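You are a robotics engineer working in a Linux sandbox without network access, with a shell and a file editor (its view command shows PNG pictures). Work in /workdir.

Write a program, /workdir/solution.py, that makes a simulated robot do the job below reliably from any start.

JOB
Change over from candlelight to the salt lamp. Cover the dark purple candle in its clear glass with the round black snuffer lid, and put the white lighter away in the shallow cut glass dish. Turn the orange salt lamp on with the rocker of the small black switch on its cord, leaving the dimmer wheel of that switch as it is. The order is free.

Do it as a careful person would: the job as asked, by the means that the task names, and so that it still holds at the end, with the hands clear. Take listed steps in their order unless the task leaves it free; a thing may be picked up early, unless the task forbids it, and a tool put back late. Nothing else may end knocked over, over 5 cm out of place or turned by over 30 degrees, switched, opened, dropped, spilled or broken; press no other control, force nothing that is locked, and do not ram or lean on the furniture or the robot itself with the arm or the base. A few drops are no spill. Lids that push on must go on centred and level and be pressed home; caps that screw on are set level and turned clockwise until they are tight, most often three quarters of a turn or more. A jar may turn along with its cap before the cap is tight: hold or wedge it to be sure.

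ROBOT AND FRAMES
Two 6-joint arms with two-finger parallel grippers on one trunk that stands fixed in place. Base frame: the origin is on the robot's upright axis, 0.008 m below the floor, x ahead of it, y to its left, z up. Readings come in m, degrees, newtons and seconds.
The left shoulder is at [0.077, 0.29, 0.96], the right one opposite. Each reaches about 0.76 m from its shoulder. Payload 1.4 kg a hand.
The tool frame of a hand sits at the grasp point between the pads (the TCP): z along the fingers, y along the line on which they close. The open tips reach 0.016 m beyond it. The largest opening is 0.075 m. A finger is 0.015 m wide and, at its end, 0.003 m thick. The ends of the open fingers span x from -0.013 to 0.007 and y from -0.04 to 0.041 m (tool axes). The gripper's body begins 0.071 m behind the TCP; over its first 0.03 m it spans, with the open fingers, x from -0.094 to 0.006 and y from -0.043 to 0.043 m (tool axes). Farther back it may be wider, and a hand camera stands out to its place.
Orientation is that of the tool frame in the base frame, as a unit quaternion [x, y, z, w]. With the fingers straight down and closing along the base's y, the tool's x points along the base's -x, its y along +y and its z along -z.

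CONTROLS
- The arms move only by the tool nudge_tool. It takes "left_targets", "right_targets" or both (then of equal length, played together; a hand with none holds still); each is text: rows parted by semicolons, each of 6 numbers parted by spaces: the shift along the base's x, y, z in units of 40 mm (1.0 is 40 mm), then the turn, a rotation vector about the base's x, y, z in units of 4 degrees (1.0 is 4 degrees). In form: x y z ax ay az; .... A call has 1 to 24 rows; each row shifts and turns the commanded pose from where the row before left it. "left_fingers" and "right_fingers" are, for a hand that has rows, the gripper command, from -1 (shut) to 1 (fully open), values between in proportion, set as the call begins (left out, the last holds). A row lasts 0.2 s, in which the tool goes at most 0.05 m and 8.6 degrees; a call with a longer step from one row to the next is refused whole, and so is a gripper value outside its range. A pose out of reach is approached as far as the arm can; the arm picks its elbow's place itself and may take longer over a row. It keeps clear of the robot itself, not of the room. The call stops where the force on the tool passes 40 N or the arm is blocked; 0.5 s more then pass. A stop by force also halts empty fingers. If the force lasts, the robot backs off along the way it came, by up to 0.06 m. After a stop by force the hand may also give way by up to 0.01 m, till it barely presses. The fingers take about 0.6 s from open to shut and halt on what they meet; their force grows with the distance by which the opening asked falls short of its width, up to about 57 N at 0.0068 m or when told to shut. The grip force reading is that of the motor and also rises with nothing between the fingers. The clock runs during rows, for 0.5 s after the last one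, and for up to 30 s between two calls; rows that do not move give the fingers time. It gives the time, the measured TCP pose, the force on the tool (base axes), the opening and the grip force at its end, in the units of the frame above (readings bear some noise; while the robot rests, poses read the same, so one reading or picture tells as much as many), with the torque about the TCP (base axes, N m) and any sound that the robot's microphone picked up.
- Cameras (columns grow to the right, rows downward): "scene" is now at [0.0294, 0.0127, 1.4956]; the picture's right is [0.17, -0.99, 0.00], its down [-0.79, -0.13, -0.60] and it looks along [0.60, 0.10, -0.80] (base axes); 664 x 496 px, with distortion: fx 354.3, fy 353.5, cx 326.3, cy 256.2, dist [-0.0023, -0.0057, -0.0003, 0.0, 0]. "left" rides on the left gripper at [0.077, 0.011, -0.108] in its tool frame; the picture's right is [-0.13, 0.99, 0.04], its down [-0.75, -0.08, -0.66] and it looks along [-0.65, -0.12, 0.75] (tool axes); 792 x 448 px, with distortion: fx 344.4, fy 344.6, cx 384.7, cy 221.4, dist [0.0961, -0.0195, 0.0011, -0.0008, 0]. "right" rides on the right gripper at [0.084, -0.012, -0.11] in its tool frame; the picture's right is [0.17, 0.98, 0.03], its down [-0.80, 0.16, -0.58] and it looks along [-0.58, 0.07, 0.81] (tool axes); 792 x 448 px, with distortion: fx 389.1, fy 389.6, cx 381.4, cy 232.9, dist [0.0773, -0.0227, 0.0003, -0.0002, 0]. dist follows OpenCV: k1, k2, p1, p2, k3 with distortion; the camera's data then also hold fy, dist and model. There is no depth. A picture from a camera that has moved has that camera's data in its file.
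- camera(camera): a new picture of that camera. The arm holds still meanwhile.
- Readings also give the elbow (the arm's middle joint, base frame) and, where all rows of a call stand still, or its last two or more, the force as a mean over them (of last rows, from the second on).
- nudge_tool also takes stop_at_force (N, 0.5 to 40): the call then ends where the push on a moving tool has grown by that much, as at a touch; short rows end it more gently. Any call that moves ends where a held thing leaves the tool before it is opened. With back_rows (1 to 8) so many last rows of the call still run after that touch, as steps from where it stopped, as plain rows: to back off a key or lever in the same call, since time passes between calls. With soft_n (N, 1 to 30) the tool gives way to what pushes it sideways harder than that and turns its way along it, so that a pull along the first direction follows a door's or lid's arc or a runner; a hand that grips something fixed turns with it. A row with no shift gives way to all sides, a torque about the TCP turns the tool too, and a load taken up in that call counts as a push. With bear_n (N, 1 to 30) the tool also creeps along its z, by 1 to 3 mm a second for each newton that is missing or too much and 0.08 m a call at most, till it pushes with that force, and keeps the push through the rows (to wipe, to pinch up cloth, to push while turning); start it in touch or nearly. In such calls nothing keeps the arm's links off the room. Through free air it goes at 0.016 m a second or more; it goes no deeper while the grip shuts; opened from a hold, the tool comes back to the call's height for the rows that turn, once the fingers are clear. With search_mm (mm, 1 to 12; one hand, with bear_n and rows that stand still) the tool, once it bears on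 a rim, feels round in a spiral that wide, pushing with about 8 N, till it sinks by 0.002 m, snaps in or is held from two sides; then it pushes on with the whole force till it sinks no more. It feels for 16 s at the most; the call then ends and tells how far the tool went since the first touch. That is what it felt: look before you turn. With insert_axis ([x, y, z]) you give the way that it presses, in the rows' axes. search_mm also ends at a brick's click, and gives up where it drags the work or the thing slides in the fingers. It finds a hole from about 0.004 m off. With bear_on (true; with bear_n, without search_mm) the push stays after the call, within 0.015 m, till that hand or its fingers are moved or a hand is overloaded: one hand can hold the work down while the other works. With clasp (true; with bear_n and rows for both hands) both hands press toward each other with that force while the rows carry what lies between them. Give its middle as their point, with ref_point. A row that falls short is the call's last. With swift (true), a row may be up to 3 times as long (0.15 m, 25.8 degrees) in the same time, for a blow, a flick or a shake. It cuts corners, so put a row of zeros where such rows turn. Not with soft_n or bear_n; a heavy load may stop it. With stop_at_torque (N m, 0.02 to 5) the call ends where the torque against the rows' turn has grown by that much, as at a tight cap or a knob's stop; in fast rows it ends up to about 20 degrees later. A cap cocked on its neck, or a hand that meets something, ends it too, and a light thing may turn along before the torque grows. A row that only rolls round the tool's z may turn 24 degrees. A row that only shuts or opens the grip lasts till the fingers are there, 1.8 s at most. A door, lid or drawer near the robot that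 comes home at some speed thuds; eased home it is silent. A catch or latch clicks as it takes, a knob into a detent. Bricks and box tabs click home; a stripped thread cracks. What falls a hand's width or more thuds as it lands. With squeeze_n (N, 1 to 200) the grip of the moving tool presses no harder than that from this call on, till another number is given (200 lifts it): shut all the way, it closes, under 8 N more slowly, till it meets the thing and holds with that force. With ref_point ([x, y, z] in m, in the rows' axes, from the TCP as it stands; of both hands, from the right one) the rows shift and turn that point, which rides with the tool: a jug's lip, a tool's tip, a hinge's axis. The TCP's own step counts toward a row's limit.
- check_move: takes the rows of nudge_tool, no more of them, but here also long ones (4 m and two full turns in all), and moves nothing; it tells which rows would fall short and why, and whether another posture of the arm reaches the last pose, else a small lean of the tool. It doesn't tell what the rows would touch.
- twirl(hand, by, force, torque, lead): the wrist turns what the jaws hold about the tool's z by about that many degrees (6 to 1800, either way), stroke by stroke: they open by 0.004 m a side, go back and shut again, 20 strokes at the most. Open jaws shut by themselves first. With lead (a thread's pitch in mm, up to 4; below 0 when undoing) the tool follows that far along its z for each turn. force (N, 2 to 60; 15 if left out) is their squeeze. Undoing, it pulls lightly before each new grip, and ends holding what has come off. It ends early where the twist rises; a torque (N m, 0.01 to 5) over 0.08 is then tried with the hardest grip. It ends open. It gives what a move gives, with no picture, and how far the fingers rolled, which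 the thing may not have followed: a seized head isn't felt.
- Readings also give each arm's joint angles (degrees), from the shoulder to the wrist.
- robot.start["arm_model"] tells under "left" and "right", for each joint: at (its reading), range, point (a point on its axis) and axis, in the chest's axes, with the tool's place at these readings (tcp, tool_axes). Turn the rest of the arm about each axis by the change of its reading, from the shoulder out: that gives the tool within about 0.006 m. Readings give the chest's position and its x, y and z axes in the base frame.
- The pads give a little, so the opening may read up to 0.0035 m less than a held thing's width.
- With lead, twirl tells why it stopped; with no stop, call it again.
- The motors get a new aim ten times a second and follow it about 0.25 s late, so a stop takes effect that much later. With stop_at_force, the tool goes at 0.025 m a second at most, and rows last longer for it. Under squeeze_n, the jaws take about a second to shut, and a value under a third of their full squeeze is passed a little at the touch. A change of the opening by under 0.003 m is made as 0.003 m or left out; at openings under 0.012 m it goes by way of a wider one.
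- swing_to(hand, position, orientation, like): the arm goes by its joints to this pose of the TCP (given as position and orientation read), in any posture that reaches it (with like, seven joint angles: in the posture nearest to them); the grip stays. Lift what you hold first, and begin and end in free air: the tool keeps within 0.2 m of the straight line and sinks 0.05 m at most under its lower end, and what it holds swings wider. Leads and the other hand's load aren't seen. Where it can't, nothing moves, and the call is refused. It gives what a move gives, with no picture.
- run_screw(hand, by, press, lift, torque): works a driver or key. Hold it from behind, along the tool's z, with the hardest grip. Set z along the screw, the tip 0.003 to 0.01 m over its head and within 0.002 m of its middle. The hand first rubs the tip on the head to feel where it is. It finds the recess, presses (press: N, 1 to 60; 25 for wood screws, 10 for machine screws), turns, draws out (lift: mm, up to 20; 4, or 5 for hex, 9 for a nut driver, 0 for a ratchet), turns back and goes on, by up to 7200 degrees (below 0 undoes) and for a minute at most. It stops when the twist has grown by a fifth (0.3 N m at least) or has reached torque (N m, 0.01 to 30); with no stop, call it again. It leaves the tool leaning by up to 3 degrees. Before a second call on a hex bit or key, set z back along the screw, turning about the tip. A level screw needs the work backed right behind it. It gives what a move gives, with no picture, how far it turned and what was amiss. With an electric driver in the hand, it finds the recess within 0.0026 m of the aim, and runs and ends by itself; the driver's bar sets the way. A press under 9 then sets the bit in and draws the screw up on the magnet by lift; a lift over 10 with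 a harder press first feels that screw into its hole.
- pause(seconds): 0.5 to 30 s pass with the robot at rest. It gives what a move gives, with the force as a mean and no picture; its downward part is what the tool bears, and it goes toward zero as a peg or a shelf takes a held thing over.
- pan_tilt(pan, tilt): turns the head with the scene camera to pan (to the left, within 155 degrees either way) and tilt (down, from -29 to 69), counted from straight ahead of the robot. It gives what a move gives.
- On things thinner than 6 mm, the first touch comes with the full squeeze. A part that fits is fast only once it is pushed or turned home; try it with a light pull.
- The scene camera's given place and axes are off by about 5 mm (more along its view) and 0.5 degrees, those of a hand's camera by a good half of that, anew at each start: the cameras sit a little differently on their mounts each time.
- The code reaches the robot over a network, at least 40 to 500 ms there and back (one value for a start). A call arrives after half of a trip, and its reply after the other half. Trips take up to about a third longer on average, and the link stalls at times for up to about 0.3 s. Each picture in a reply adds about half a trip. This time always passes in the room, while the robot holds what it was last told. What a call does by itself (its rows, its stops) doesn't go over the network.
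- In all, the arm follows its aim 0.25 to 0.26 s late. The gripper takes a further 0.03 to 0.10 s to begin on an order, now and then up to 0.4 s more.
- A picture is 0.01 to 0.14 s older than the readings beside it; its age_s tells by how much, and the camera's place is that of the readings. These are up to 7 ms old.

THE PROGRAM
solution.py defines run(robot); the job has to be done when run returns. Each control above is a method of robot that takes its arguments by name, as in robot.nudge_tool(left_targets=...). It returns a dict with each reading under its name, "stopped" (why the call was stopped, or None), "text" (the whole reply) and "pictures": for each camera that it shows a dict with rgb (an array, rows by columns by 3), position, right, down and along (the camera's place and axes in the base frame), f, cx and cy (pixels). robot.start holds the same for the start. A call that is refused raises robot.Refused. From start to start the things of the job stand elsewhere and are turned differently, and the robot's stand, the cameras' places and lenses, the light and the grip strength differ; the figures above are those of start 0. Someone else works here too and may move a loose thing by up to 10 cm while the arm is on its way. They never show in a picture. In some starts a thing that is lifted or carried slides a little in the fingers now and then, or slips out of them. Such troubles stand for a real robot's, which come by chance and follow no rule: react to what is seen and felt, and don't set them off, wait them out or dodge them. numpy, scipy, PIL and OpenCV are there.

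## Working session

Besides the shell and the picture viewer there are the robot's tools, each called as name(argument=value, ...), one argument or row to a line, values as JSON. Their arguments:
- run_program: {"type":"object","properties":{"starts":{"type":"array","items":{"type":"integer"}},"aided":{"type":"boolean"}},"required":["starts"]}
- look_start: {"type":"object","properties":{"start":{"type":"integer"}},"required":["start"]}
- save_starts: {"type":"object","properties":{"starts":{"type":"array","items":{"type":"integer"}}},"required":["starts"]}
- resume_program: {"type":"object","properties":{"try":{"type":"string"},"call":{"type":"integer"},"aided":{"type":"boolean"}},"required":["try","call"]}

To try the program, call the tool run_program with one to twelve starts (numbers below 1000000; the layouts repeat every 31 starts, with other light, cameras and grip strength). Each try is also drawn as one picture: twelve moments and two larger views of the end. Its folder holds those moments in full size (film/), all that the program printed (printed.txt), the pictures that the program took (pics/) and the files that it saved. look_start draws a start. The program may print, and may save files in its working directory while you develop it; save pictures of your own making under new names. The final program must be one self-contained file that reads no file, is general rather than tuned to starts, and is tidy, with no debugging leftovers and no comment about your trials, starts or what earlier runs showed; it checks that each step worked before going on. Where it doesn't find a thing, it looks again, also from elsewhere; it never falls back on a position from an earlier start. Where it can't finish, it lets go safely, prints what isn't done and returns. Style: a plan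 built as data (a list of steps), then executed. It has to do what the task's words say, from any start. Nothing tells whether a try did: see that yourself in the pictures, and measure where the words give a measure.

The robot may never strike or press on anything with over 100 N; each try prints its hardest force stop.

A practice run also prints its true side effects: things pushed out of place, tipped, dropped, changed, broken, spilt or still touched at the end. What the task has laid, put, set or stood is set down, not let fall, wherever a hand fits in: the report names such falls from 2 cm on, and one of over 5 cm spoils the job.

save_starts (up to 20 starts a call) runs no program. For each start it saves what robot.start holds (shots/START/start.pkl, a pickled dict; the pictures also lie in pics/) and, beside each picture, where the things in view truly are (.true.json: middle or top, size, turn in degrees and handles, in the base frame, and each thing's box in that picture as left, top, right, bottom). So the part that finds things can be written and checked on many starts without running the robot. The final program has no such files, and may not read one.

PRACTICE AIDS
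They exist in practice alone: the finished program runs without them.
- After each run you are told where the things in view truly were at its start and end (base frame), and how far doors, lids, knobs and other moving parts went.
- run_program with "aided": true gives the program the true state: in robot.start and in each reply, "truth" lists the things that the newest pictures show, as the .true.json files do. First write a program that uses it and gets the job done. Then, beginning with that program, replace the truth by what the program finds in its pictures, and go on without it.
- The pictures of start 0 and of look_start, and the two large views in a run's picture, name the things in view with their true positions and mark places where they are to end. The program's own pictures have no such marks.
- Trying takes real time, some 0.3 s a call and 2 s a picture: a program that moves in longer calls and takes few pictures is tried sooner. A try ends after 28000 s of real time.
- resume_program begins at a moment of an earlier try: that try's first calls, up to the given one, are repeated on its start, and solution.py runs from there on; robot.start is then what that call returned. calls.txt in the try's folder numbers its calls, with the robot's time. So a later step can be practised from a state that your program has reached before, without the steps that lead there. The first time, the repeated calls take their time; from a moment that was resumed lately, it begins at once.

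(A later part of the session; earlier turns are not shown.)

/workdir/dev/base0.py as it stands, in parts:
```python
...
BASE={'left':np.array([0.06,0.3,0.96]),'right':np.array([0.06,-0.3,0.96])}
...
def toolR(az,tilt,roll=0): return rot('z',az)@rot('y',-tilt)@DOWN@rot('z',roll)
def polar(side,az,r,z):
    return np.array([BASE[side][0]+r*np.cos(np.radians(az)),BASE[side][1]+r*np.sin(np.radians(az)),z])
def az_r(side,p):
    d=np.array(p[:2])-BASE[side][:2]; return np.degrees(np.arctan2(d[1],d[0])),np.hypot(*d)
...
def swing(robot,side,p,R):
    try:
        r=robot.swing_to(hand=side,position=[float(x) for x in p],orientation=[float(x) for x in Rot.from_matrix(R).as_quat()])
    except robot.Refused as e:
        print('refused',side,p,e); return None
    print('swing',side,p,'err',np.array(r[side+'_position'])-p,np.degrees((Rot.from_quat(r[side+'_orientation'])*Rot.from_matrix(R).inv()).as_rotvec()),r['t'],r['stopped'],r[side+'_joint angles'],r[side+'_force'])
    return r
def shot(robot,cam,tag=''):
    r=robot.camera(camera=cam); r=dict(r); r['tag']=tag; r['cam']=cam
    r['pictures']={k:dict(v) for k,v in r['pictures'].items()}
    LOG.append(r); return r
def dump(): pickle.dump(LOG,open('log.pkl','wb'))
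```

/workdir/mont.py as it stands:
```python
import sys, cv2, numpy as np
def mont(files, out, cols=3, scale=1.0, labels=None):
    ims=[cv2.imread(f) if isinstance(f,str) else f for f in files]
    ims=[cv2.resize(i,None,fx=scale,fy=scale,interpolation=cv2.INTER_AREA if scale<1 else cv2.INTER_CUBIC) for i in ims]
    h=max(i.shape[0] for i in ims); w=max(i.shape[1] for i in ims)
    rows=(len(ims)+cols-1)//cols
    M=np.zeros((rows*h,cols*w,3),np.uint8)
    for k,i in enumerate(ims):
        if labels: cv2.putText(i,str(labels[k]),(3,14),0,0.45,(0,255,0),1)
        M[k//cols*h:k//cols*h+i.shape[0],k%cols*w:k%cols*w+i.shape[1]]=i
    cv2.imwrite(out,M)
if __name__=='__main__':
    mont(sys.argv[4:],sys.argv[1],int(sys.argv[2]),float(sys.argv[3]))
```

View /workdir/v/a.png

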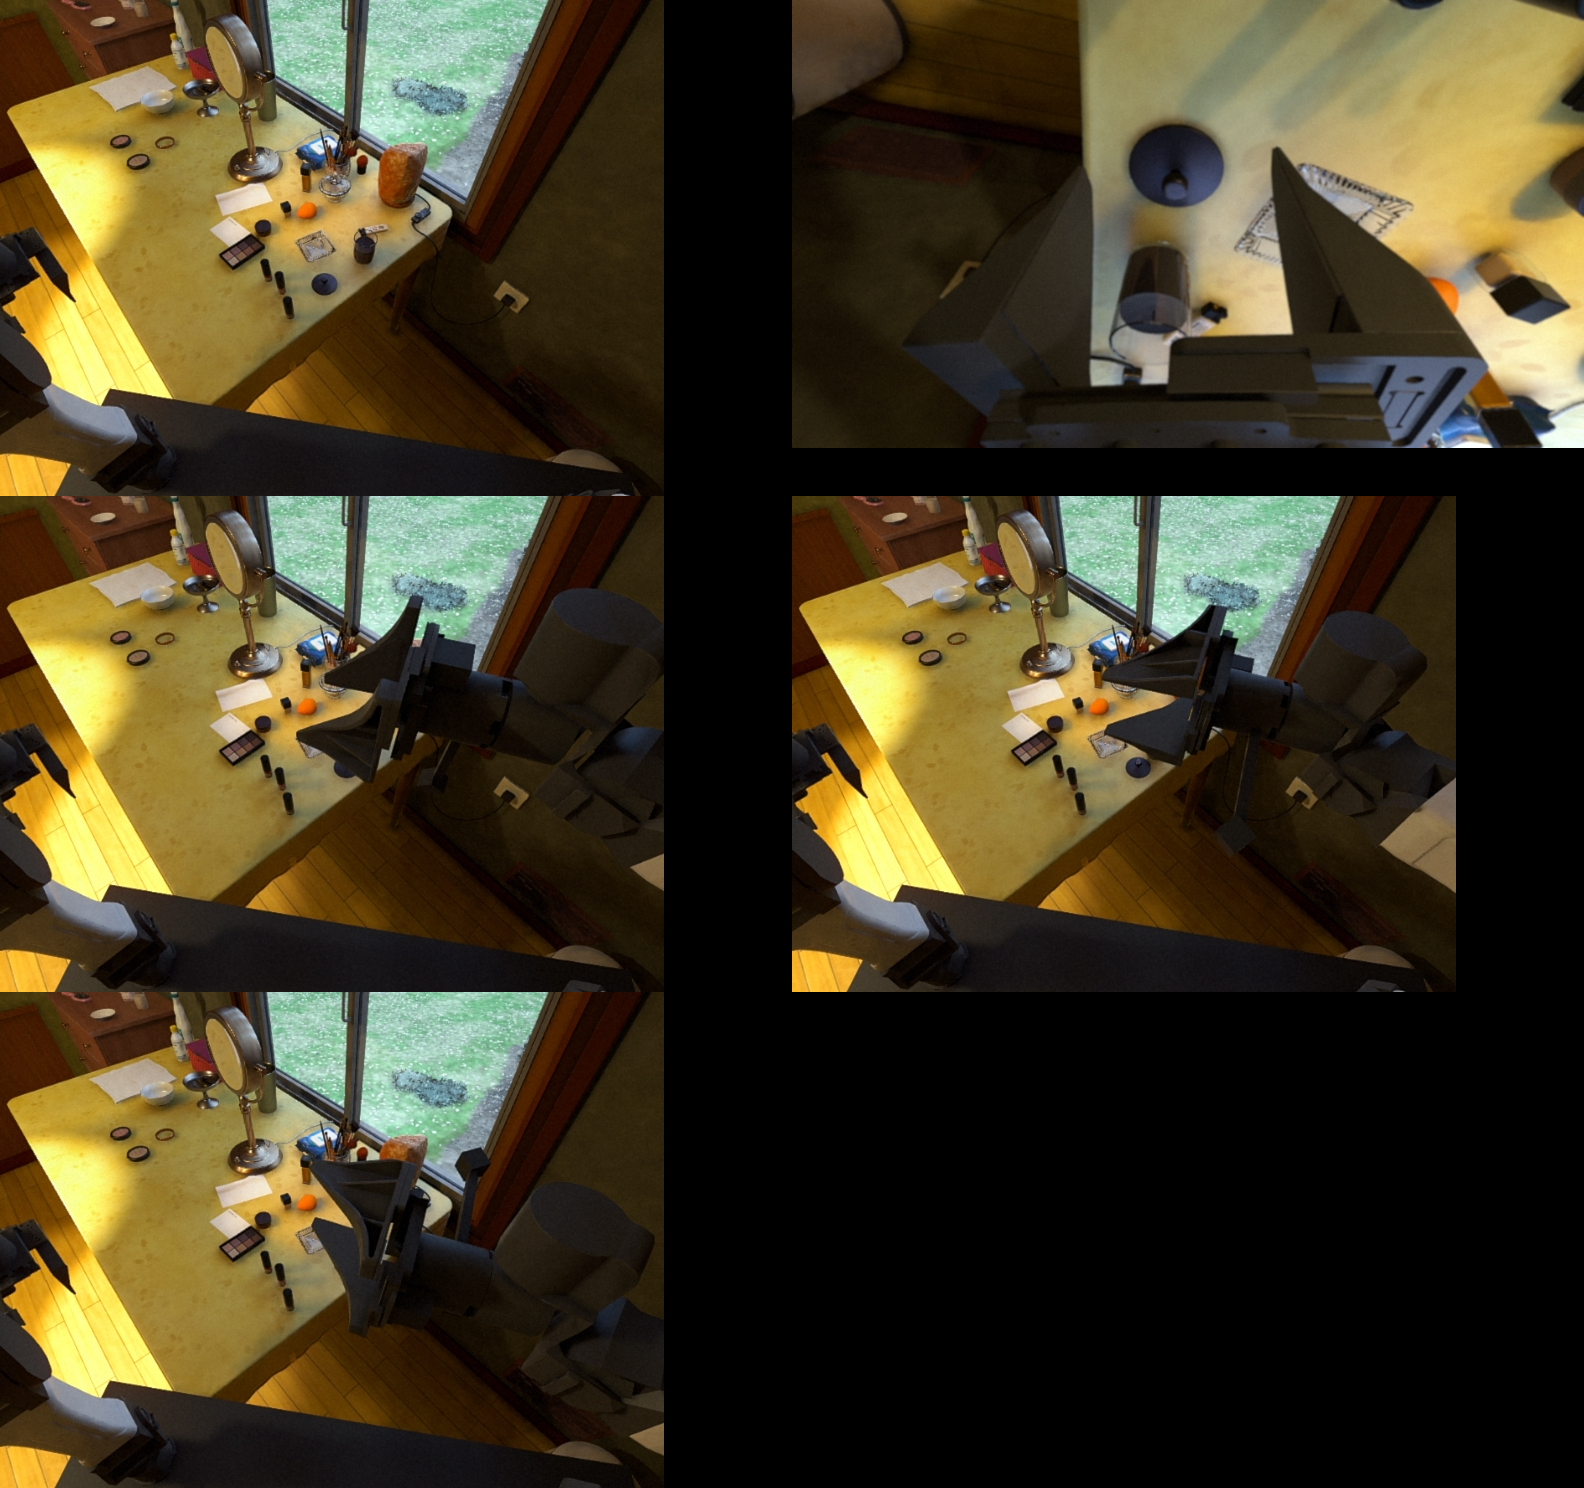

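```bash
cd /workdir; cat dev/base0.py - > solution.py <<'E'
def run(robot):
    s=robot.start
    for side,sg in (('left',1),('right',-1)):
        az,r=az_r(side,s[side+'_position'])
        swing(robot,side,polar(side,az,.2,1.02),toolR(az,5))
        swing(robot,side,polar(side,95*sg,.2,1.02),toolR(95*sg,5))
    r=shot(robot,'scene','first')
    T={t['name']:t for t in r['truth']}
    c=np.mean([T[n]['centre'] for n in ('candle snuffer lid','glass candle','lighter','cut glass dish') if n in T],0)
    robot.pan_tilt(pan=float(np.degrees(np.arctan2(c[1],c[0]))),tilt=50)
    shot(robot,'scene','centred')
    side=min(BASE,key=lambda k:az_r(k,c)[1]); az,r=az_r(side,c)
    swing(robot,side,polar(side,az,.2,1.02),toolR(az,5))
    swing(robot,side,polar(side,az,min(r-.1,.46),1.0),toolR(az,15 if r>.5 else 5))
    shot(robot,side,'over')
    dump()
E
```

```text
(no output)
```

run_program(
  starts=[93,94],
  aided=true,
)

```text
start 93: the program ran to its end; ended at 12 s after 10 calls; force stops 0; side effects: none; picture: runs/004_start93/film.png
truly, at the start (base frame, m): candle snuffer lid middle [0.497, 0.1, 0.781], turned -46.0 degrees; glass candle middle [0.595, 0.013, 0.806], turned 65.0 degrees; lighter middle [0.689, -0.005, 0.774], turned 113.0 degrees; cut glass dish middle [0.6, 0.14, 0.779], turned -143.0 degrees; salt lamp switch middle [0.774, -0.144, 0.782], turned to -12.0 degrees (shut -12.0, open 12.0); lipstick cap middle [0.4, 0.164, 0.817], turned -129.0 degrees; lipstick middle [0.4, 0.164, 0.801], turned -129.0 degrees; lipstick cap middle [0.462, 0.198, 0.817], turned -134.0 degrees; lipstick middle [0.462, 0.198, 0.801], turned -134.0 degrees; lipstick cap middle [0.492, 0.239, 0.817], turned -124.0 degrees; lipstick middle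 [0.492, 0.239, 0.801], turned -124.0 degrees; palette lid middle [0.563, 0.328, 0.778], turned to -0.0 degrees (shut 0.0, open 135.0); eyeshadow palette middle [0.563, 0.328, 0.772], turned -37.0 degrees; eyeshadow pot lid middle [0.643, 0.292, 0.788], turned -97.0 degrees; eyeshadow pot middle [0.643, 0.292, 0.778], turned -97.0 degrees; lighter button middle [0.68, 0.032, 0.774], slid to -0.0 (shut 0.0, open 0.004)
truly, at the end (base frame, m): candle snuffer lid middle [0.497, 0.1, 0.781], turned -46.0 degrees; glass candle middle [0.595, 0.013, 0.806], turned 65.0 degrees; lighter middle [0.689, -0.005, 0.774], turned 113.0 degrees; cut glass dish middle [0.6, 0.14, 0.779], turned -143.0 degrees; salt lamp switch middle [0.774, -0.144, 0.782], turned to -12.0 degrees (shut -12.0, open 12.0); lipstick cap middle [0.462, 0.198, 0.817], turned -134.0 degrees; lipstick cap middle [0.4, 0.164, 0.817], turned -129.0 degrees; lipstick cap middle [0.492, 0.239, 0.817], turned -124.0 degrees; lipstick middle [0.462, 0.198, 0.801], turned -134.0 degrees; lipstick middle [0.4, 0.164, 0.801], turned -129.0 degrees; lipstick middle [0.492, 0.239, 0.801], turned -124.0 degrees; lighter button middle [0.68, 0.032, 0.774], slid to -0.0 (shut 0.0, open 0.004); palette lid middle [0.563, 0.328, 0.778], turned to -0.0 degrees (shut 0.0, open 135.0); eyeshadow pot lid middle [0.643, 0.292, 0.788], turned -97.0 degrees; eyeshadow palette middle [0.563, 0.328, 0.772], turned -37.0 degrees; nail polish cap middle [0.71, 0.242, 0.805], turned -142.0 degrees
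truly, parts that move: salt lamp switch turns from -12 (shut) to 12 (open) degrees: -12 at the start, -12 to -12 on the way, -12 at the end; palette lid turns from 0 (shut) to 135 (open) degrees: -0 at the start, -0 to -0 on the way, -0 at the end; lighter button slides from 0 (shut) to 4 (open) mm: -0 at the start, -0 to -0 on the way, -0 at the end
swing left [0.2293 0.1935 1.02  ] err [ 0.002  -0.0015  0.0007] [-0.4402 -0.2355  0.561 ] 1.0 None [32.0, -9.7, 0.0, 103.5, 80.9, 89.8, 0.4] [0.6, -1.3, 2.4]
swing left [0.0426 0.4992 1.02  ] err [-0.001   0.0023  0.0017] [ 0.7516  0.2222 -0.0423] 3.2 None [-95.0, -10.1, 0.0, 103.5, 80.8, 90.2, 0.0] [0.0, 1.2, 0.4]
swing right [ 0.2175 -0.1767  1.02  ] err [0.0022 0.0018 0.0011] [ 0.3402 -0.3355 -0.2168] 4.3 None [38.0, -9.7, 0.0, 103.4, 80.8, 90.0, 0.1] [2.6, 0.8, 2.1]
swing right [ 0.0426 -0.4992  1.02  ] err [-0.0005  0.0007 -0.0002] [-0.2631  0.1901 -0.1976] 6.6 None [-95.0, -10.4, 0.0, 104.3, 80.8, 90.3, 0.2] [1.2, 1.4, -2.9]
swing left [0.2427 0.2187 1.02  ] err [ 0.0015 -0.0017 -0.0006] [-0.3251  0.0289 -0.3026] 10.3 None [24.1, -9.7, 0.0, 103.8, 80.8, 89.7, -0.2] [1.5, 0.7, -0.1]
swing left [0.4803 0.1131 1.    ] err [-0.0011 -0.0006  0.0025] [-0.2776 -0.2078  0.0835] 11.8 None [24.0, 44.8, 0.0, 36.0, 83.9, 89.8, 0.1] [-8.4, 3.5, -4.4]

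start 94: the program ran to its end; ended at 11 s after 10 calls; force stops 0; side effects: none; picture: runs/004_start94/film.png
truly, at the start (base frame, m): candle snuffer lid middle [0.427, -0.307, 0.767], turned 67.0 degrees; glass candle middle [0.467, -0.469, 0.792], turned 115.0 degrees; lighter middle [0.539, -0.497, 0.76], turned -68.0 degrees; cut glass dish middle [0.554, -0.343, 0.765], turned 34.0 degrees; salt lamp switch middle [0.464, -0.649, 0.768], turned to -12.0 degrees (shut -12.0, open 12.0); lipstick cap middle [0.439, -0.171, 0.803], turned 143.0 degrees; lipstick middle [0.439, -0.171, 0.787], turned 143.0 degrees; lipstick cap middle [0.471, -0.238, 0.803], turned -176.0 degrees; lipstick middle [0.471, -0.238, 0.787], turned -176.0 degrees; lipstick cap middle [0.504, -0.189, 0.803], turned 165.0 degrees; lipstick middle [0.504, -0.189, 0.787], turned 165.0 degrees; palette lid middle [0.6, -0.163, 0.765], turned to -0.0 degrees (shut 0.0, open 135.0); eyeshadow palette middle [0.6, -0.163, 0.758], turned -114.0 degrees; dimmer dial middle [0.461, -0.618, 0.772], turned to 120.0 degrees (shut -120.0, open 120.0); lighter button middle [0.548, -0.534, 0.76], slid to -0.0 (shut 0.0, open 0.004); cord switch middle [0.463, -0.633, 0.761], turned 96.0 degrees
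truly, at the end (base frame, m): candle snuffer lid middle [0.427, -0.307, 0.767], turned 67.0 degrees; glass candle middle [0.467, -0.469, 0.792], turned 115.0 degrees; lighter middle [0.539, -0.497, 0.76], turned -68.0 degrees; cut glass dish middle [0.554, -0.343, 0.765], turned 34.0 degrees; salt lamp switch middle [0.464, -0.649, 0.768], turned to -12.0 degrees (shut -12.0, open 12.0); lipstick cap middle [0.471, -0.238, 0.803], turned -176.0 degrees; lipstick middle [0.471, -0.238, 0.787], turned -176.0 degrees; lipstick cap middle [0.439, -0.171, 0.803], turned 143.0 degrees; lipstick cap middle [0.504, -0.189, 0.803], turned 165.0 degrees; lipstick middle [0.439, -0.171, 0.787], turned 143.0 degrees; lipstick middle [0.504, -0.189, 0.787], turned 165.0 degrees; lighter button middle [0.548, -0.534, 0.76], slid to -0.0 (shut 0.0, open 0.004); dimmer dial middle [0.461, -0.618, 0.772], turned to 120.0 degrees (shut -120.0, open 120.0); salt lamp middle [0.564, -0.64, 0.851], turned 95.0 degrees; makeup sponge middle [0.656, -0.378, 0.773]; glass lid middle [0.668, -0.487, 0.824], turned 178.0 degrees
truly, parts that move: salt lamp switch turns from -12 (shut) to 12 (open) degrees: -12 at the start, -12 to -12 on the way, -12 at the end; palette lid turns from 0 (shut) to 135 (open) degrees: -0 at the start, -0 to -0 on the way, -0 at the end; dimmer dial turns from -120 (shut) to 120 (open) degrees: 120 at the start, 120 to 120 on the way, 120 at the end; lighter button slides from 0 (shut) to 4 (open) mm: -0 at the start, -0 to -0 on the way, -0 at the end
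swing left [0.1699 0.1329 1.02  ] err [ 0.001  -0.0013  0.0001] [-0.1658  0.28    0.4084] 1.2 None [56.4, -9.6, 0.0, 103.5, 81.1, 89.8, 0.1] [1.9, -4.2, 2.9]
swing left [0.0426 0.4992 1.02  ] err [-0.0004  0.0036  0.0003] [ 0.5896  0.2222 -0.2038] 3.8 None [-94.8, -9.7, 0.0, 103.6, 80.6, 90.2, 0.0] [-0.1, 2.3, 2.3]
swing right [ 0.2594 -0.3155  1.02  ] err [-0.0002  0.0005 -0.0013] [ 0.1541 -0.2841  0.6633] 4.7 None [-4.3, -10.3, 0.0, 104.4, 80.6, 89.8, -0.6] [-1.9, 1.6, -3.1]
swing right [ 0.0426 -0.4992  1.02  ] err [-0.0002 -0.0033  0.0004] [-0.1852  0.1199  0.1291] 6.5 None [-94.9, -9.4, 0.0, 103.3, 80.9, 90.1, 0.0] [1.5, -2.5, 1.2]
swing right [ 0.2546 -0.3463  1.02  ] err [-0.0001  0.0001 -0.0014] [ 0.2637  0.005  -0.5036] 9.8 None [-13.7, -10.0, 0.0, 104.2, 80.8, 89.7, 0.2] [-2.1, -0.8, -2.3]
swing right [ 0.3995 -0.3808  1.    ] err [-0.0008 -0.0002  0.0015] [-0.0354 -0.5361 -0.3969] 11.0 None [-13.5, 22.2, 0.0, 72.3, 80.0, 89.9, 0.3] [-6.8, 1.2, -3.9]
```

```bash
cd /workdir; cat > dev/feas.py <<'E'
import json,glob,pickle,os,sys,numpy as np
from scipy.spatial.transform import Rotation as Rot
np.set_printoptions(precision=3,suppress=True,linewidth=160)
BASE={'left':np.array([0.06,0.3,0.96]),'right':np.array([0.06,-0.3,0.96])}
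L1,L2=0.264,np.hypot(.245,.06); OFF=np.arctan2(.06,.245)
def ik(side,p,R,maxreach=0.512):
    x,z=R[...,0],R[...,2]
    w=p-0.1663*z-0.044*x-BASE[side]
    a=np.arctan2(w[...,1],w[...,0]); c,s=np.cos(a),np.sin(a)
    loc=lambda v:np.stack([c*v[...,0]+s*v[...,1],-s*v[...,0]+c*v[...,1],v[...,2]+0*c],-1)
    zl,xl=loc(z),loc(x)
    psi=np.arcsin(zl[...,1]); phi=np.arctan2(-zl[...,2],zl[...,0])
    r=np.hypot(w[...,0],w[...,1])-0.02-0.074*np.cos(phi); h=w[...,2]+0.074*np.sin(phi)
    d=np.hypot(r,h)
    bend=np.arccos(np.clip((d*d-L1*L1-L2*L2)/(2*L1*L2),-1,1))
    up=np.arctan2(h,r)+np.arctan2(L2*np.sin(bend),L1+L2*np.cos(bend))
    q2=np.pi/2-up; q3=bend+OFF; q4=phi-(q2+q3-np.pi/2)
    dn=np.stack([-np.sin(phi),0*phi,-np.cos(phi)],-1)
    roll=np.arctan2((np.cross(dn,xl)*zl).sum(-1),(dn*xl).sum(-1))
    q=np.degrees(np.stack([a,q2,q3,q4,psi,roll],-1))
    ok=(d<maxreach)&(abs(q[...,3])<85)&(abs(q[...,4])<80)&(abs(q[...,5])<115)&(q[...,1]<115)
    return ok,q,d
def hand(w):
    P=[]
    for z,x0,x1 in [(0.016,-.006,.004),(0,-.013,.007),(-.02,-.025,.006),(-.045,-.045,.006),(-.071,-.075,.006)]:
        for x in np.linspace(x0,x1,3):
            for s in(-1,1): P.append([x,s*(w/2+.003),z,0])
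    nf=len(P)
    for x in (-.084,-.044,-.004):
        for y in(-.033,0,.033): P.append([x,y,-.081,.01])
    for z in(-.11,-.14,-.17): P.append([-.044,0,z,.035])
    P.append([.088,0,-.117,.024]); P.append([.04,0,-.115,.01])
    return np.array(P)
def clear(p,R,w,obs,tz):
    H=hand(w); X=p[...,None,:]+np.einsum('nij,kj->nki',R,H[:,:3])
    c=(X[...,2]-tz-H[:,3])[:,12:].min(1)
    for (ox,oy,r,h) in obs:
        dr=np.hypot(X[...,0]-ox,X[...,1]-oy)-r; dz=X[...,2]-tz-h
        d=np.where((dr>0)&(dz>0),np.hypot(dr,dz),np.maximum(dr,dz))-H[:,3]
        c=np.minimum(c,d.min(1))
    return c
def layout(s):
    d={};lips={}
    for k in (s,s+31,s+62):
      for f in glob.glob(f'shots/{k}/pics/*.true.json'):
        for t in json.load(open(f))['things']:
            d[t['name']]=t
            if 'lipstick' in t['name']: lips[tuple(np.round(t['centre'][:2],2))]=t
    obs={f'lip{i}':(*t['centre'][:2],.011,.072) for i,t in enumerate(lips.values())}
    if 'salt lamp switch' in d:
        t=d['salt lamp switch']; o=np.array(t['pivot'][:2]); a=np.array(t['axis'][:2]); u=np.array([-a[1],a[0]])
        obs['lamp']=(*(o+.103*a+.02*u),.057,.193); obs['brush']=(*(o+.218*a+.14*u),.046,.2)
    obs['candle']=(*d['glass candle']['centre'][:2],.029,.076)
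    obs['lid']=(*d['candle snuffer lid']['centre'][:2],.02,.026)
    obs['dish']=(*d['cut glass dish']['centre'][:2],.05,.022)
    return d,obs,d['lighter']['foot_top_z'][0]
def grid(azs,gs,ts):
    A,G,T=[v.ravel() for v in np.meshgrid(azs,gs,ts,indexing='ij')]
    R=(Rot.from_euler('ZXY',np.c_[A,G,-T],degrees=True)).as_matrix()@np.diag([-1.,1,-1])
    return A,G,T,R
if __name__=='__main__':
  for s in range(31):
    d,obs,tz=layout(s); L=d['lighter']; c=np.array(L['centre']); yaw=L['yaw']; u=np.array([np.cos(np.radians(yaw)),np.sin(np.radians(yaw)),0])
    out=f'{s:2d}'
    for side in BASE:
        v=c-BASE[side]; r=np.hypot(*v[:2]); rel=(yaw-np.degrees(np.arctan2(v[1],v[0]))+90)%180-90
        rr=lambda n:np.hypot(*(np.array(d[n]['centre'])-BASE[side])[:2])
        best=(1e9,)
        for mis in(-30,-15,0,15,30):
          A,G,T,R=grid([yaw+mis,yaw+mis+180],np.arange(-25,26,5),np.arange(-60,61,2.5))
          for off in(-.025,-.012,0,.012,.025):
            p=c+u*off-R[...,2]*.008; p[:,2]=tz+.004-R[:,2,2]*.016
            ok,q,dd=ik(side,p,R); cl=clear(p,R,.04,obs.values(),tz)
            cost=abs(mis)+abs(G)*1.5+abs(T)*.2+abs(off)*500+np.where(ok&(cl>.006),0,1e9)
            i=cost.argmin()
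            if cost[i]<best[0]: best=(cost[i],f'mis{mis:3d} g{G[i]:3d} t{T[i]:3.0f} off{off:6.3f}')
        out+=f" | {side[0]} lid{rr('candle snuffer lid'):.2f} can{rr('glass candle'):.2f} dish{rr('cut glass dish'):.2f} lg{r:.2f} rel{rel:4.0f} "+(best[1] if len(best)>1 else '-'*26)
    print(out)
E
python3 dev/feas.py; python3 - <<'E'
import cv2,glob,sys
sys.path.insert(0,'/workdir')
from mont import mont
a=cv2.imread('/workdir/runs/003_start0/pics/020_left.png')[100:380,300:660]
b=cv2.imread('/workdir/shots/7/pics/000_left.png')[0:280,430:790]
mont([a,b],'/workdir/v/a.png',2,2.5)
E
```

```text
 0 | l lid0.48 can0.61 dish0.56 lg0.70 rel -41 -------------------------- | r lid0.59 can0.62 dish0.70 lg0.69 rel  88 --------------------------
 1 | l lid0.71 can0.87 dish0.81 lg0.93 rel  -9 -------------------------- | r lid0.37 can0.44 dish0.50 lg0.52 rel -46 mis  0 g  0 t 20 off 0.000
 2 | l lid0.48 can0.68 dish0.56 lg0.65 rel -48 mis  0 g 10 t 45 off 0.000 | r lid0.53 can0.64 dish0.67 lg0.72 rel  80 --------------------------
 3 | l lid0.53 can0.69 dish0.60 lg0.70 rel -25 mis  0 g 20 t 40 off-0.025 | r lid0.52 can0.59 dish0.64 lg0.66 rel -78 mis 15 g-25 t-22 off 0.000
 4 | l lid0.55 can0.67 dish0.59 lg0.74 rel -63 -------------------------- | r lid0.51 can0.56 dish0.64 lg0.68 rel  67 mis-15 g-25 t 45 off-0.025
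 5 | l lid0.59 can0.57 dish0.50 lg0.72 rel -26 -------------------------- | r lid0.77 can0.64 dish0.67 lg0.79 rel -73 --------------------------
 6 | l lid0.52 can0.60 dish0.64 lg0.71 rel  -4 -------------------------- | r lid0.55 can0.57 dish0.67 lg0.59 rel -58 mis 15 g  0 t 32 off 0.000
 7 | l lid0.30 can0.50 dish0.34 lg0.40 rel  41 mis  0 g  0 t  0 off 0.000 | r lid0.78 can0.91 dish0.87 lg0.87 rel   4 --------------------------
 8 | l lid0.57 can0.68 dish0.54 lg0.66 rel  -9 mis  0 g  0 t 38 off-0.012 | r lid0.70 can0.63 dish0.61 lg0.67 rel -62 mis  0 g-25 t-18 off-0.025
 9 | l lid0.53 can0.70 dish0.59 lg0.73 rel  -1 -------------------------- | r lid0.55 can0.60 dish0.68 lg0.70 rel -51 --------------------------
10 | l lid0.76 can0.86 dish0.70 lg0.86 rel  62 -------------------------- | r lid0.41 can0.42 dish0.28 lg0.36 rel  28 mis  0 g  0 t  0 off 0.000
11 | l lid0.36 can0.45 dish0.49 lg0.57 rel  56 mis  0 g  0 t 28 off 0.000 | r lid0.62 can0.60 dish0.73 lg0.70 rel   0 mis  0 g  0 t 45 off-0.025
12 | l lid0.48 can0.59 dish0.54 lg0.70 rel  68 -------------------------- | r lid0.53 can0.54 dish0.64 lg0.69 rel  16 mis  0 g  0 t 45 off-0.025
13 | l lid0.48 can0.70 dish0.54 lg0.61 rel  79 mis  0 g 20 t  0 off 0.000 | r lid0.55 can0.67 dish0.66 lg0.63 rel  21 mis  0 g  0 t 38 off 0.000
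14 | l lid0.54 can0.60 dish0.49 lg0.66 rel -76 mis 15 g-20 t-32 off 0.000 | r lid0.73 can0.62 dish0.64 lg0.71 rel  52 --------------------------
15 | l lid0.57 can0.67 dish0.56 lg0.71 rel -26 -------------------------- | r lid0.48 can0.55 dish0.60 lg0.62 rel -79 --------------------------
16 | l lid0.56 can0.70 dish0.56 lg0.68 rel -87 mis 30 g-25 t-35 off 0.000 | r lid0.68 can0.61 dish0.57 lg0.72 rel  42 --------------------------
17 | l lid0.50 can0.60 dish0.57 lg0.70 rel -14 -------------------------- | r lid0.63 can0.67 dish0.76 lg0.75 rel -63 --------------------------
18 | l lid0.52 can0.70 dish0.62 lg0.78 rel  84 -------------------------- | r lid0.52 can0.57 dish0.62 lg0.70 rel  37 mis  0 g-25 t 45 off 0.000
19 | l lid0.67 can0.82 dish0.78 lg0.87 rel  88 -------------------------- | r lid0.37 can0.41 dish0.52 lg0.55 rel  44 mis  0 g  0 t 20 off 0.000
20 | l lid0.80 can0.89 dish0.75 lg0.94 rel  70 -------------------------- | r lid0.37 can0.34 dish0.26 lg0.44 rel  41 mis  0 g  0 t  0 off 0.000
21 | l lid0.58 can0.68 dish0.60 lg0.70 rel -65 -------------------------- | r lid0.49 can0.55 dish0.65 lg0.62 rel  62 mis  0 g-25 t 12 off 0.000
22 | l lid0.52 can0.66 dish0.57 lg0.69 rel -20 mis-30 g 20 t 40 off-0.025 | r lid0.57 can0.66 dish0.68 lg0.72 rel -70 --------------------------
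23 | l lid0.49 can0.60 dish0.53 lg0.69 rel -63 mis 15 g 20 t 45 off-0.025 | r lid0.53 can0.58 dish0.65 lg0.69 rel  66 mis-15 g-20 t 45 off 0.025
24 | l lid0.54 can0.70 dish0.62 lg0.74 rel  39 -------------------------- | r lid0.56 can0.62 dish0.68 lg0.71 rel  -9 --------------------------
25 | l lid0.50 can0.61 dish0.63 lg0.70 rel  37 -------------------------- | r lid0.57 can0.60 dish0.72 lg0.69 rel -14 --------------------------
26 | l lid0.55 can0.71 dish0.62 lg0.75 rel -34 -------------------------- | r lid0.55 can0.59 dish0.67 lg0.72 rel -82 --------------------------
27 | l lid0.27 can0.46 dish0.36 lg0.39 rel -67 mis  0 g  0 t  0 off 0.000 | r lid0.73 can0.87 dish0.89 lg0.82 rel  71 --------------------------
28 | l lid0.56 can0.73 dish0.65 lg0.79 rel  71 -------------------------- | r lid0.53 can0.64 dish0.68 lg0.66 rel  24 mis  0 g  0 t 45 off 0.000
29 | l lid0.33 can0.47 dish0.33 lg0.41 rel  57 mis  0 g  0 t  0 off 0.000 | r lid0.77 can0.88 dish0.85 lg0.85 rel  16 --------------------------
30 | l lid0.64 can0.63 dish0.55 lg0.74 rel   1 -------------------------- | r lid0.72 can0.59 dish0.58 lg0.73 rel -47 --------------------------
```

View /workdir/v/a.png

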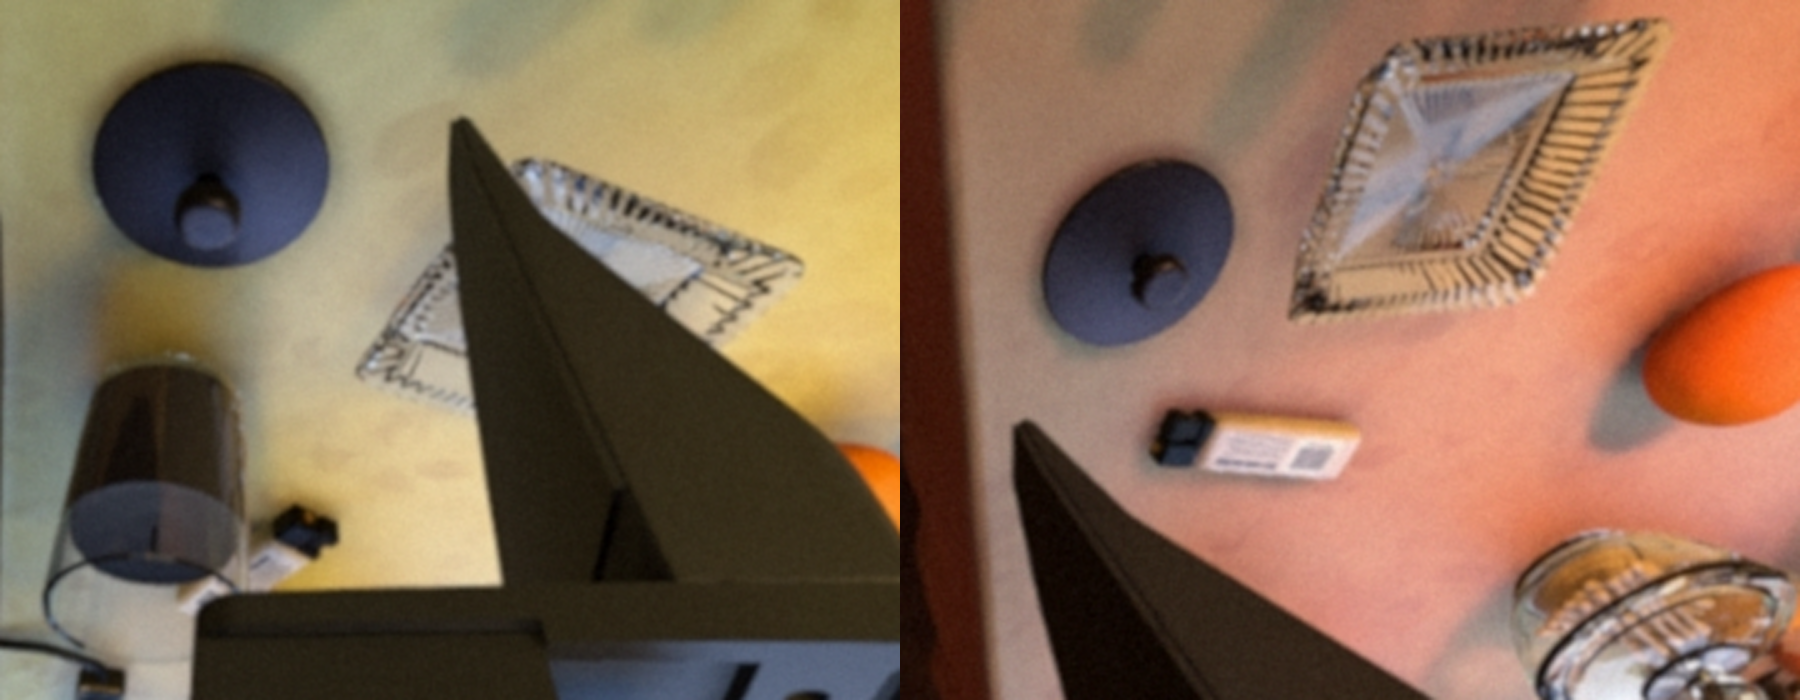

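```bash
cd /workdir; cat > dev/base1.py <<'E'
import time, pickle
import numpy as np, cv2
from scipy.spatial.transform import Rotation as Rot
np.set_printoptions(precision=4,suppress=True,linewidth=160)
BASE={'left':np.array([0.06,0.3,0.9602]),'right':np.array([0.06,-0.3,0.9602])}
def rot(ax,deg): return Rot.from_euler(ax,deg,degrees=True).as_matrix()
DOWN=np.diag([-1.,1,-1])
def toolR(az,tilt,roll=0): return rot('z',az)@rot('y',-tilt)@DOWN@rot('z',roll)
def polar(side,az,r,z):
    return np.array([BASE[side][0]+r*np.cos(np.radians(az)),BASE[side][1]+r*np.sin(np.radians(az)),z])
def az_r(side,p):
    d=np.array(p[:2])-BASE[side][:2]; return np.degrees(np.arctan2(d[1],d[0])),np.hypot(*d)
L1,L2=0.264,np.hypot(.245,.06); OFF=np.arctan2(.06,.245)
def ik(side,p,R,maxreach=0.512):
    x,z=R[...,0],R[...,2]
    w=p-0.1663*z-0.044*x-BASE[side]
    a=np.arctan2(w[...,1],w[...,0]); c,s=np.cos(a),np.sin(a)
    loc=lambda v:np.stack([c*v[...,0]+s*v[...,1],-s*v[...,0]+c*v[...,1],v[...,2]+0*c],-1)
    zl,xl=loc(z),loc(x)
    psi=np.arcsin(zl[...,1]); phi=np.arctan2(-zl[...,2],zl[...,0])
    r=np.hypot(w[...,0],w[...,1])-0.02-0.074*np.cos(phi); h=w[...,2]+0.074*np.sin(phi)
    d=np.hypot(r,h)
    bend=np.arccos(np.clip((d*d-L1*L1-L2*L2)/(2*L1*L2),-1,1))
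    up=np.arctan2(h,r)+np.arctan2(L2*np.sin(bend),L1+L2*np.cos(bend))
    q2=np.pi/2-up; q3=bend+OFF; q4=phi-(q2+q3-np.pi/2)
    dn=np.stack([-np.sin(phi),0*phi,-np.cos(phi)],-1)
    roll=np.arctan2((np.cross(dn,xl)*zl).sum(-1),(dn*xl).sum(-1))
    q=np.degrees(np.stack([a,q2,q3,q4,psi,roll],-1))
    ok=(d<maxreach)&(abs(q[...,3])<85)&(abs(q[...,4])<80)&(abs(q[...,5])<115)&(q[...,1]<115)
    return ok,q,d
def fk(side,q):
    R=rot('z',q[0]); p=BASE[side]+R@[.02,0,0]
    R=R@rot('y',q[1]); p=p+R@[0,0,.264]
    R=R@rot('y',q[2]-90); p=p+R@[.245,0,.06]
    R=R@rot('y',q[3]); p=p+R@[.074,0,0]
    R=R@rot('z',q[4])@rot('y',90)@rot('z',q[5])
    return p+R@[.044,0,.1663],R
LOG=[]
class Bot:
    def __init__(s,robot): s.robot=robot; s.r=robot.start; s.keep('start')
    def keep(s,tag,**kw):
        r=dict(s.r); r['tag']=tag; r['pictures']={k:dict(v) for k,v in r['pictures'].items()}; r.update(kw); LOG.append(r)
    def pose(s,side): return np.array(s.r[side+'_position']),Rot.from_quat(s.r[side+'_orientation']).as_matrix()
    def path(s,side,poses,grip=None,**kw):
        p,R=s.pose(side); rows=[]
        for p2,R2 in poses:
            rows.append(np.r_[(p2-p)/.04,Rot.from_matrix(R2@R.T).as_rotvec(degrees=True)/4]); p,R=p2,R2
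        return s.rows(side,rows,grip,**kw)
    def rows(s,side,rows,grip=None,**kw):
        if grip is not None: kw[side+'_fingers']=grip
        for i in range(0,len(rows),24):
            s.r=s.robot.nudge_tool(**{side+'_targets':'; '.join(' '.join('%.4f'%v for v in r) for r in rows[i:i+24])},**kw)
            if s.r['stopped']: break
        return s.r
    def line(s,side,p2,R2=None,step=.02,grip=None,**kw):
        p,R=s.pose(side); R2=R if R2 is None else R2; w=Rot.from_matrix(R2@R.T).as_rotvec()
        n=int(max(np.linalg.norm(p2-p)/step,np.linalg.norm(w)/.1))+1
        return s.path(side,[(p+(p2-p)*k/n,Rot.from_rotvec(w*k/n).as_matrix()@R) for k in range(1,n+1)],grip,**kw)
    def joints(s,side,q2,grip=None):
        q=ik(side,*s.pose(side))[1]; n=int(np.abs(q2-q).sum()/8)+2
        while True:
            P=[fk(side,q+(q2-q)*k/n) for k in range(n+1)]
            if max(np.linalg.norm(a[0]-b[0]) for a,b in zip(P,P[1:]))<.04: break
            n+=2
        return s.path(side,P[1:],grip)
    def go(s,side,p,R,grip=None):
        ok,q,d=ik(side,p,R)
        if not ok: print('no ik',p,q,d)
        return s.joints(side,q,grip)
    def grip(s,side,g,**kw): return s.rows(side,[np.zeros(6)],g,**kw)
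    def shot(s,cam,tag='',**kw):
        s.r=s.robot.camera(camera=cam); s.keep(tag,cam=cam,**kw); return s.r
    def truth(s): return {t['name']:t for t in s.r['truth']}
    def park(s,side):
        q=ik(side,*s.pose(side))[1]
        s.joints(side,np.array([q[0],-10,103,81,0,0])); s.joints(side,np.array([95 if side=='left' else -95,-10,103,81,0,0]))
def dump(): pickle.dump(LOG,open('log.pkl','wb'))
E
cat dev/base1.py - > solution.py <<'E'
def run(robot):
    b=Bot(robot)
    try: main(b)
    finally: dump()
def main(b):
    b.park('left'); b.park('right')
    b.shot('scene'); L=b.truth()['lighter']; c=np.array(L['centre'])
    side=min(BASE,key=lambda k:az_r(k,c)[1]); az,r=az_r(side,c)
    rel=(L['yaw']-az+90)%180-90
    R=toolR(az+rel,0)
    b.joints(side,np.array([az,-10,103,81,0,0]))
    b.go(side,c+[0,0,.15],R); b.shot(side)
    c=np.array(b.truth()['lighter']['centre'])
    b.line(side,c+[0,0,.04],R); b.line(side,c+[0,0,.04],R); b.shot(side)
    r=b.line(side,c+[0,0,-.01],R,step=.003,stop_at_force=6); print(r['stopped'],r[side+'_position'],r[side+'_force'],c)
    b.rows(side,[[0,0,.05,0,0,0]])
    r=b.grip(side,-1); print(r[side+'_position'],r[side+'_opening'],r[side+'_gripper_force']); b.shot(side,'held')
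    b.line(side,c+[0,0,.15],R); print(b.truth().get('lighter')); b.shot(side,'held')
    a0=40 if side=='right' else -35
    b.joints(side,np.array([az,-10,103,81,0,0])); b.joints(side,np.array([a0,-10,103,81,0,0]))
    rng=np.random.default_rng(0); n=0
    while n<60:
        az=a0+rng.uniform(-15,15); p=polar(side,az,rng.uniform(.35,.72 if side=='right' else .62),rng.uniform(.9,1.05)); R=toolR(az+rng.uniform(-40,40),rng.uniform(0,70),rng.uniform(-110,110))
        ok,q,d=ik(side,p,R)
        if not ok: continue
        n+=1; b.joints(side,q); b.rows(side,[np.zeros(6)]); b.keep('pose',side=side,goal=(p,R))
        if n%5==0:
            for d in ([0,0,.5],[0,0,-.5],[0,.5,0],[0,-.5,0]):
                b.rows(side,[np.r_[d,0,0,0],np.zeros(6)]); b.keep('small',side=side)
E
```

```text
(no output)
```

run_program(
  starts=[10,7],
  aided=true,
)

```text
start 10: the program crashed; ended at 16 s after 5 calls; force stops 0; side effects: none; picture: runs/005_start10/film.png
truly, at the start (base frame, m): candle snuffer lid middle [0.463, -0.343, 0.777], turned -54.0 degrees; glass candle middle [0.442, -0.466, 0.802], turned 2.0 degrees; lighter middle [0.351, -0.51, 0.769], turned 172.0 degrees; cut glass dish middle [0.337, -0.338, 0.775], turned 162.0 degrees; salt lamp switch middle [0.306, -0.671, 0.778], turned to -12.0 degrees (shut -12.0, open 12.0); lipstick cap middle [0.317, -0.221, 0.813], turned -161.0 degrees; lipstick middle [0.317, -0.221, 0.797], turned -161.0 degrees; lipstick cap middle [0.355, -0.25, 0.813], turned -149.0 degrees; lipstick middle [0.355, -0.25, 0.797], turned -149.0 degrees; lipstick cap middle [0.422, -0.261, 0.813], turned 177.0 degrees; lighter button middle [0.314, -0.499, 0.769], slid to -0.0 (shut 0.0, open 0.004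); lipstick middle [0.422, -0.261, 0.797], turned 177.0 degrees; palette lid middle [0.524, -0.237, 0.774], turned to -0.0 degrees (shut 0.0, open 135.0); eyeshadow palette middle [0.524, -0.237, 0.768], turned -141.0 degrees; dimmer dial middle [0.307, -0.64, 0.782], turned to 120.0 degrees (shut -120.0, open 120.0); makeup sponge middle [0.535, -0.432, 0.782]
truly, at the end (base frame, m): candle snuffer lid middle [0.463, -0.343, 0.777], turned -54.0 degrees; glass candle middle [0.442, -0.466, 0.802], turned 2.0 degrees; lighter middle [0.351, -0.51, 0.769], turned 172.0 degrees; cut glass dish middle [0.337, -0.338, 0.775], turned 162.0 degrees; salt lamp switch middle [0.306, -0.671, 0.778], turned to -12.0 degrees (shut -12.0, open 12.0); lighter button middle [0.314, -0.499, 0.769], slid to -0.0 (shut 0.0, open 0.004); dimmer dial middle [0.307, -0.64, 0.782], turned to 120.0 degrees (shut -120.0, open 120.0); cord switch middle [0.307, -0.655, 0.771], turned 87.0 degrees; salt lamp middle [0.405, -0.677, 0.86], turned 87.0 degrees; lipstick cap middle [0.317, -0.221, 0.813], turned -161.0 degrees; salt lamp lead middle [0.336, -0.711, 0.769]; lipstick cap middle [0.355, -0.25, 0.813], turned -149.0 degrees; lipstick middle [0.317, -0.221, 0.797], turned -161.0 degrees
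truly, parts that move: salt lamp switch turns from -12 (shut) to 12 (open) degrees: -12 at the start, -12 to -12 on the way, -12 at the end; lighter button slides from 0 (shut) to 4 (open) mm: -0 at the start, -0 to -0 on the way, -0 at the end; palette lid turns from 0 (shut) to 135 (open) degrees: -0 at the start, -0 to -0 on the way, -0 at the end; dimmer dial turns from -120 (shut) to 120 (open) degrees: 120 at the start, 120 to 120 on the way, 120 at the end
Traceback (most recent call last):
  File "solution.py", line 80, in run
    try: main(b)
         ~~~~^^^
  File "solution.py", line 88, in main
    b.joints(side,np.array([az,-10,103,81,0,0]))
    ~~~~~~~~^^^^^^^^^^^^^^^^^^^^^^^^^^^^^^^^^^^^
  File "solution.py", line 60, in joints
    q=ik(side,*s.pose(side))[1]; n=int(np.abs(q2-q).sum()/8)+2
               ~~~~~~^^^^^^
  File "solution.py", line 43, in pose
    def pose(s,side): return np.array(s.r[side+'_position']),Rot.from_quat(s.r[side+'_orientation']).as_matrix()
                                      ~~~^^^^^^^^^^^^^^^^^^
KeyError: 'right_position'

start 7: the program crashed; ended at 17 s after 5 calls; force stops 0; side effects: none; picture: runs/005_start7/film.png
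truly, at the start (base frame, m): candle snuffer lid middle [0.322, 0.439, 0.783], turned -173.0 degrees; glass candle middle [0.52, 0.484, 0.808], turned 159.0 degrees; lighter middle [0.411, 0.491, 0.775], turned -110.0 degrees; cut glass dish middle [0.314, 0.531, 0.781], turned -98.0 degrees; salt lamp switch middle [0.662, 0.447, 0.784], turned to -12.0 degrees (shut -12.0, open 12.0); lipstick cap middle [0.171, 0.476, 0.819], turned -130.0 degrees; lipstick cap middle [0.203, 0.515, 0.819], turned -106.0 degrees; lipstick middle [0.203, 0.515, 0.803], turned -106.0 degrees; lighter button middle [0.392, 0.458, 0.775], slid to -0.0 (shut 0.0, open 0.004); lipstick cap middle [0.23, 0.562, 0.819], turned -96.0 degrees; palette lid middle [0.184, 0.668, 0.781], turned to -0.0 degrees (shut 0.0, open 135.0); eyeshadow palette middle [0.184, 0.668, 0.774], turned -14.0 degrees; makeup sponge middle [0.404, 0.654, 0.788]; eyeshadow pot lid middle [0.285, 0.69, 0.79], turned -58.0 degrees; eyeshadow pot middle [0.285, 0.69, 0.78], turned -58.0 degrees; dimmer dial middle [0.632, 0.445, 0.788], turned to 120.0 degrees (shut -120.0, open 120.0)
truly, at the end (base frame, m): candle snuffer lid middle [0.322, 0.439, 0.783], turned -173.0 degrees; glass candle middle [0.52, 0.484, 0.808], turned 159.0 degrees; lighter middle [0.411, 0.491, 0.775], turned -110.0 degrees; cut glass dish middle [0.314, 0.531, 0.781], turned -98.0 degrees; salt lamp switch middle [0.662, 0.447, 0.784], turned to -12.0 degrees (shut -12.0, open 12.0); lipstick cap middle [0.171, 0.476, 0.819], turned -130.0 degrees; lipstick cap middle [0.203, 0.515, 0.819], turned -106.0 degrees; lipstick middle [0.203, 0.515, 0.803], turned -106.0 degrees; swatch card middle [0.202, 0.742, 0.77], turned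 -82.0 degrees; eyeshadow pot lid middle [0.285, 0.69, 0.79], turned -58.0 degrees; nail polish cap middle [0.357, 0.691, 0.807], turned -100.0 degrees; lighter button middle [0.392, 0.458, 0.775], slid to -0.0 (shut 0.0, open 0.004); nail polish bottle middle [0.357, 0.691, 0.787], turned -100.0 degrees
truly, parts that move: salt lamp switch turns from -12 (shut) to 12 (open) degrees: -12 at the start, -12 to -12 on the way, -12 at the end; lighter button slides from 0 (shut) to 4 (open) mm: -0 at the start, -0 to -0 on the way, -0 at the end; palette lid turns from 0 (shut) to 135 (open) degrees: -0 at the start, -0 to -0 on the way, -0 at the end; dimmer dial turns from -120 (shut) to 120 (open) degrees: 120 at the start, 120 to 120 on the way, 120 at the end
Traceback (most recent call last):
  File "solution.py", line 80, in run
    try: main(b)
         ~~~~^^^
  File "solution.py", line 88, in main
    b.joints(side,np.array([az,-10,103,81,0,0]))
    ~~~~~~~~^^^^^^^^^^^^^^^^^^^^^^^^^^^^^^^^^^^^
  File "solution.py", line 60, in joints
    q=ik(side,*s.pose(side))[1]; n=int(np.abs(q2-q).sum()/8)+2
               ~~~~~~^^^^^^
  File "solution.py", line 43, in pose
    def pose(s,side): return np.array(s.r[side+'_position']),Rot.from_quat(s.r[side+'_orientation']).as_matrix()
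                                      ~~~^^^^^^^^^^^^^^^^^^
KeyError: 'left_position'
```

```bash
cd /workdir; sed -i "s/s.r=s.robot.camera(camera=cam);/s.r={**s.r,**s.robot.camera(camera=cam)};/" dev/base1.py solution.py; python3 -c "
import pickle; L=pickle.load(open('runs/005_start7/log.pkl','rb')); print(list(L[-1]), L[-1]['text'])"
```

```text
['stopped', 'text', 'taken', 'truth', 'pictures', 'tag', 'cam'] taken
```

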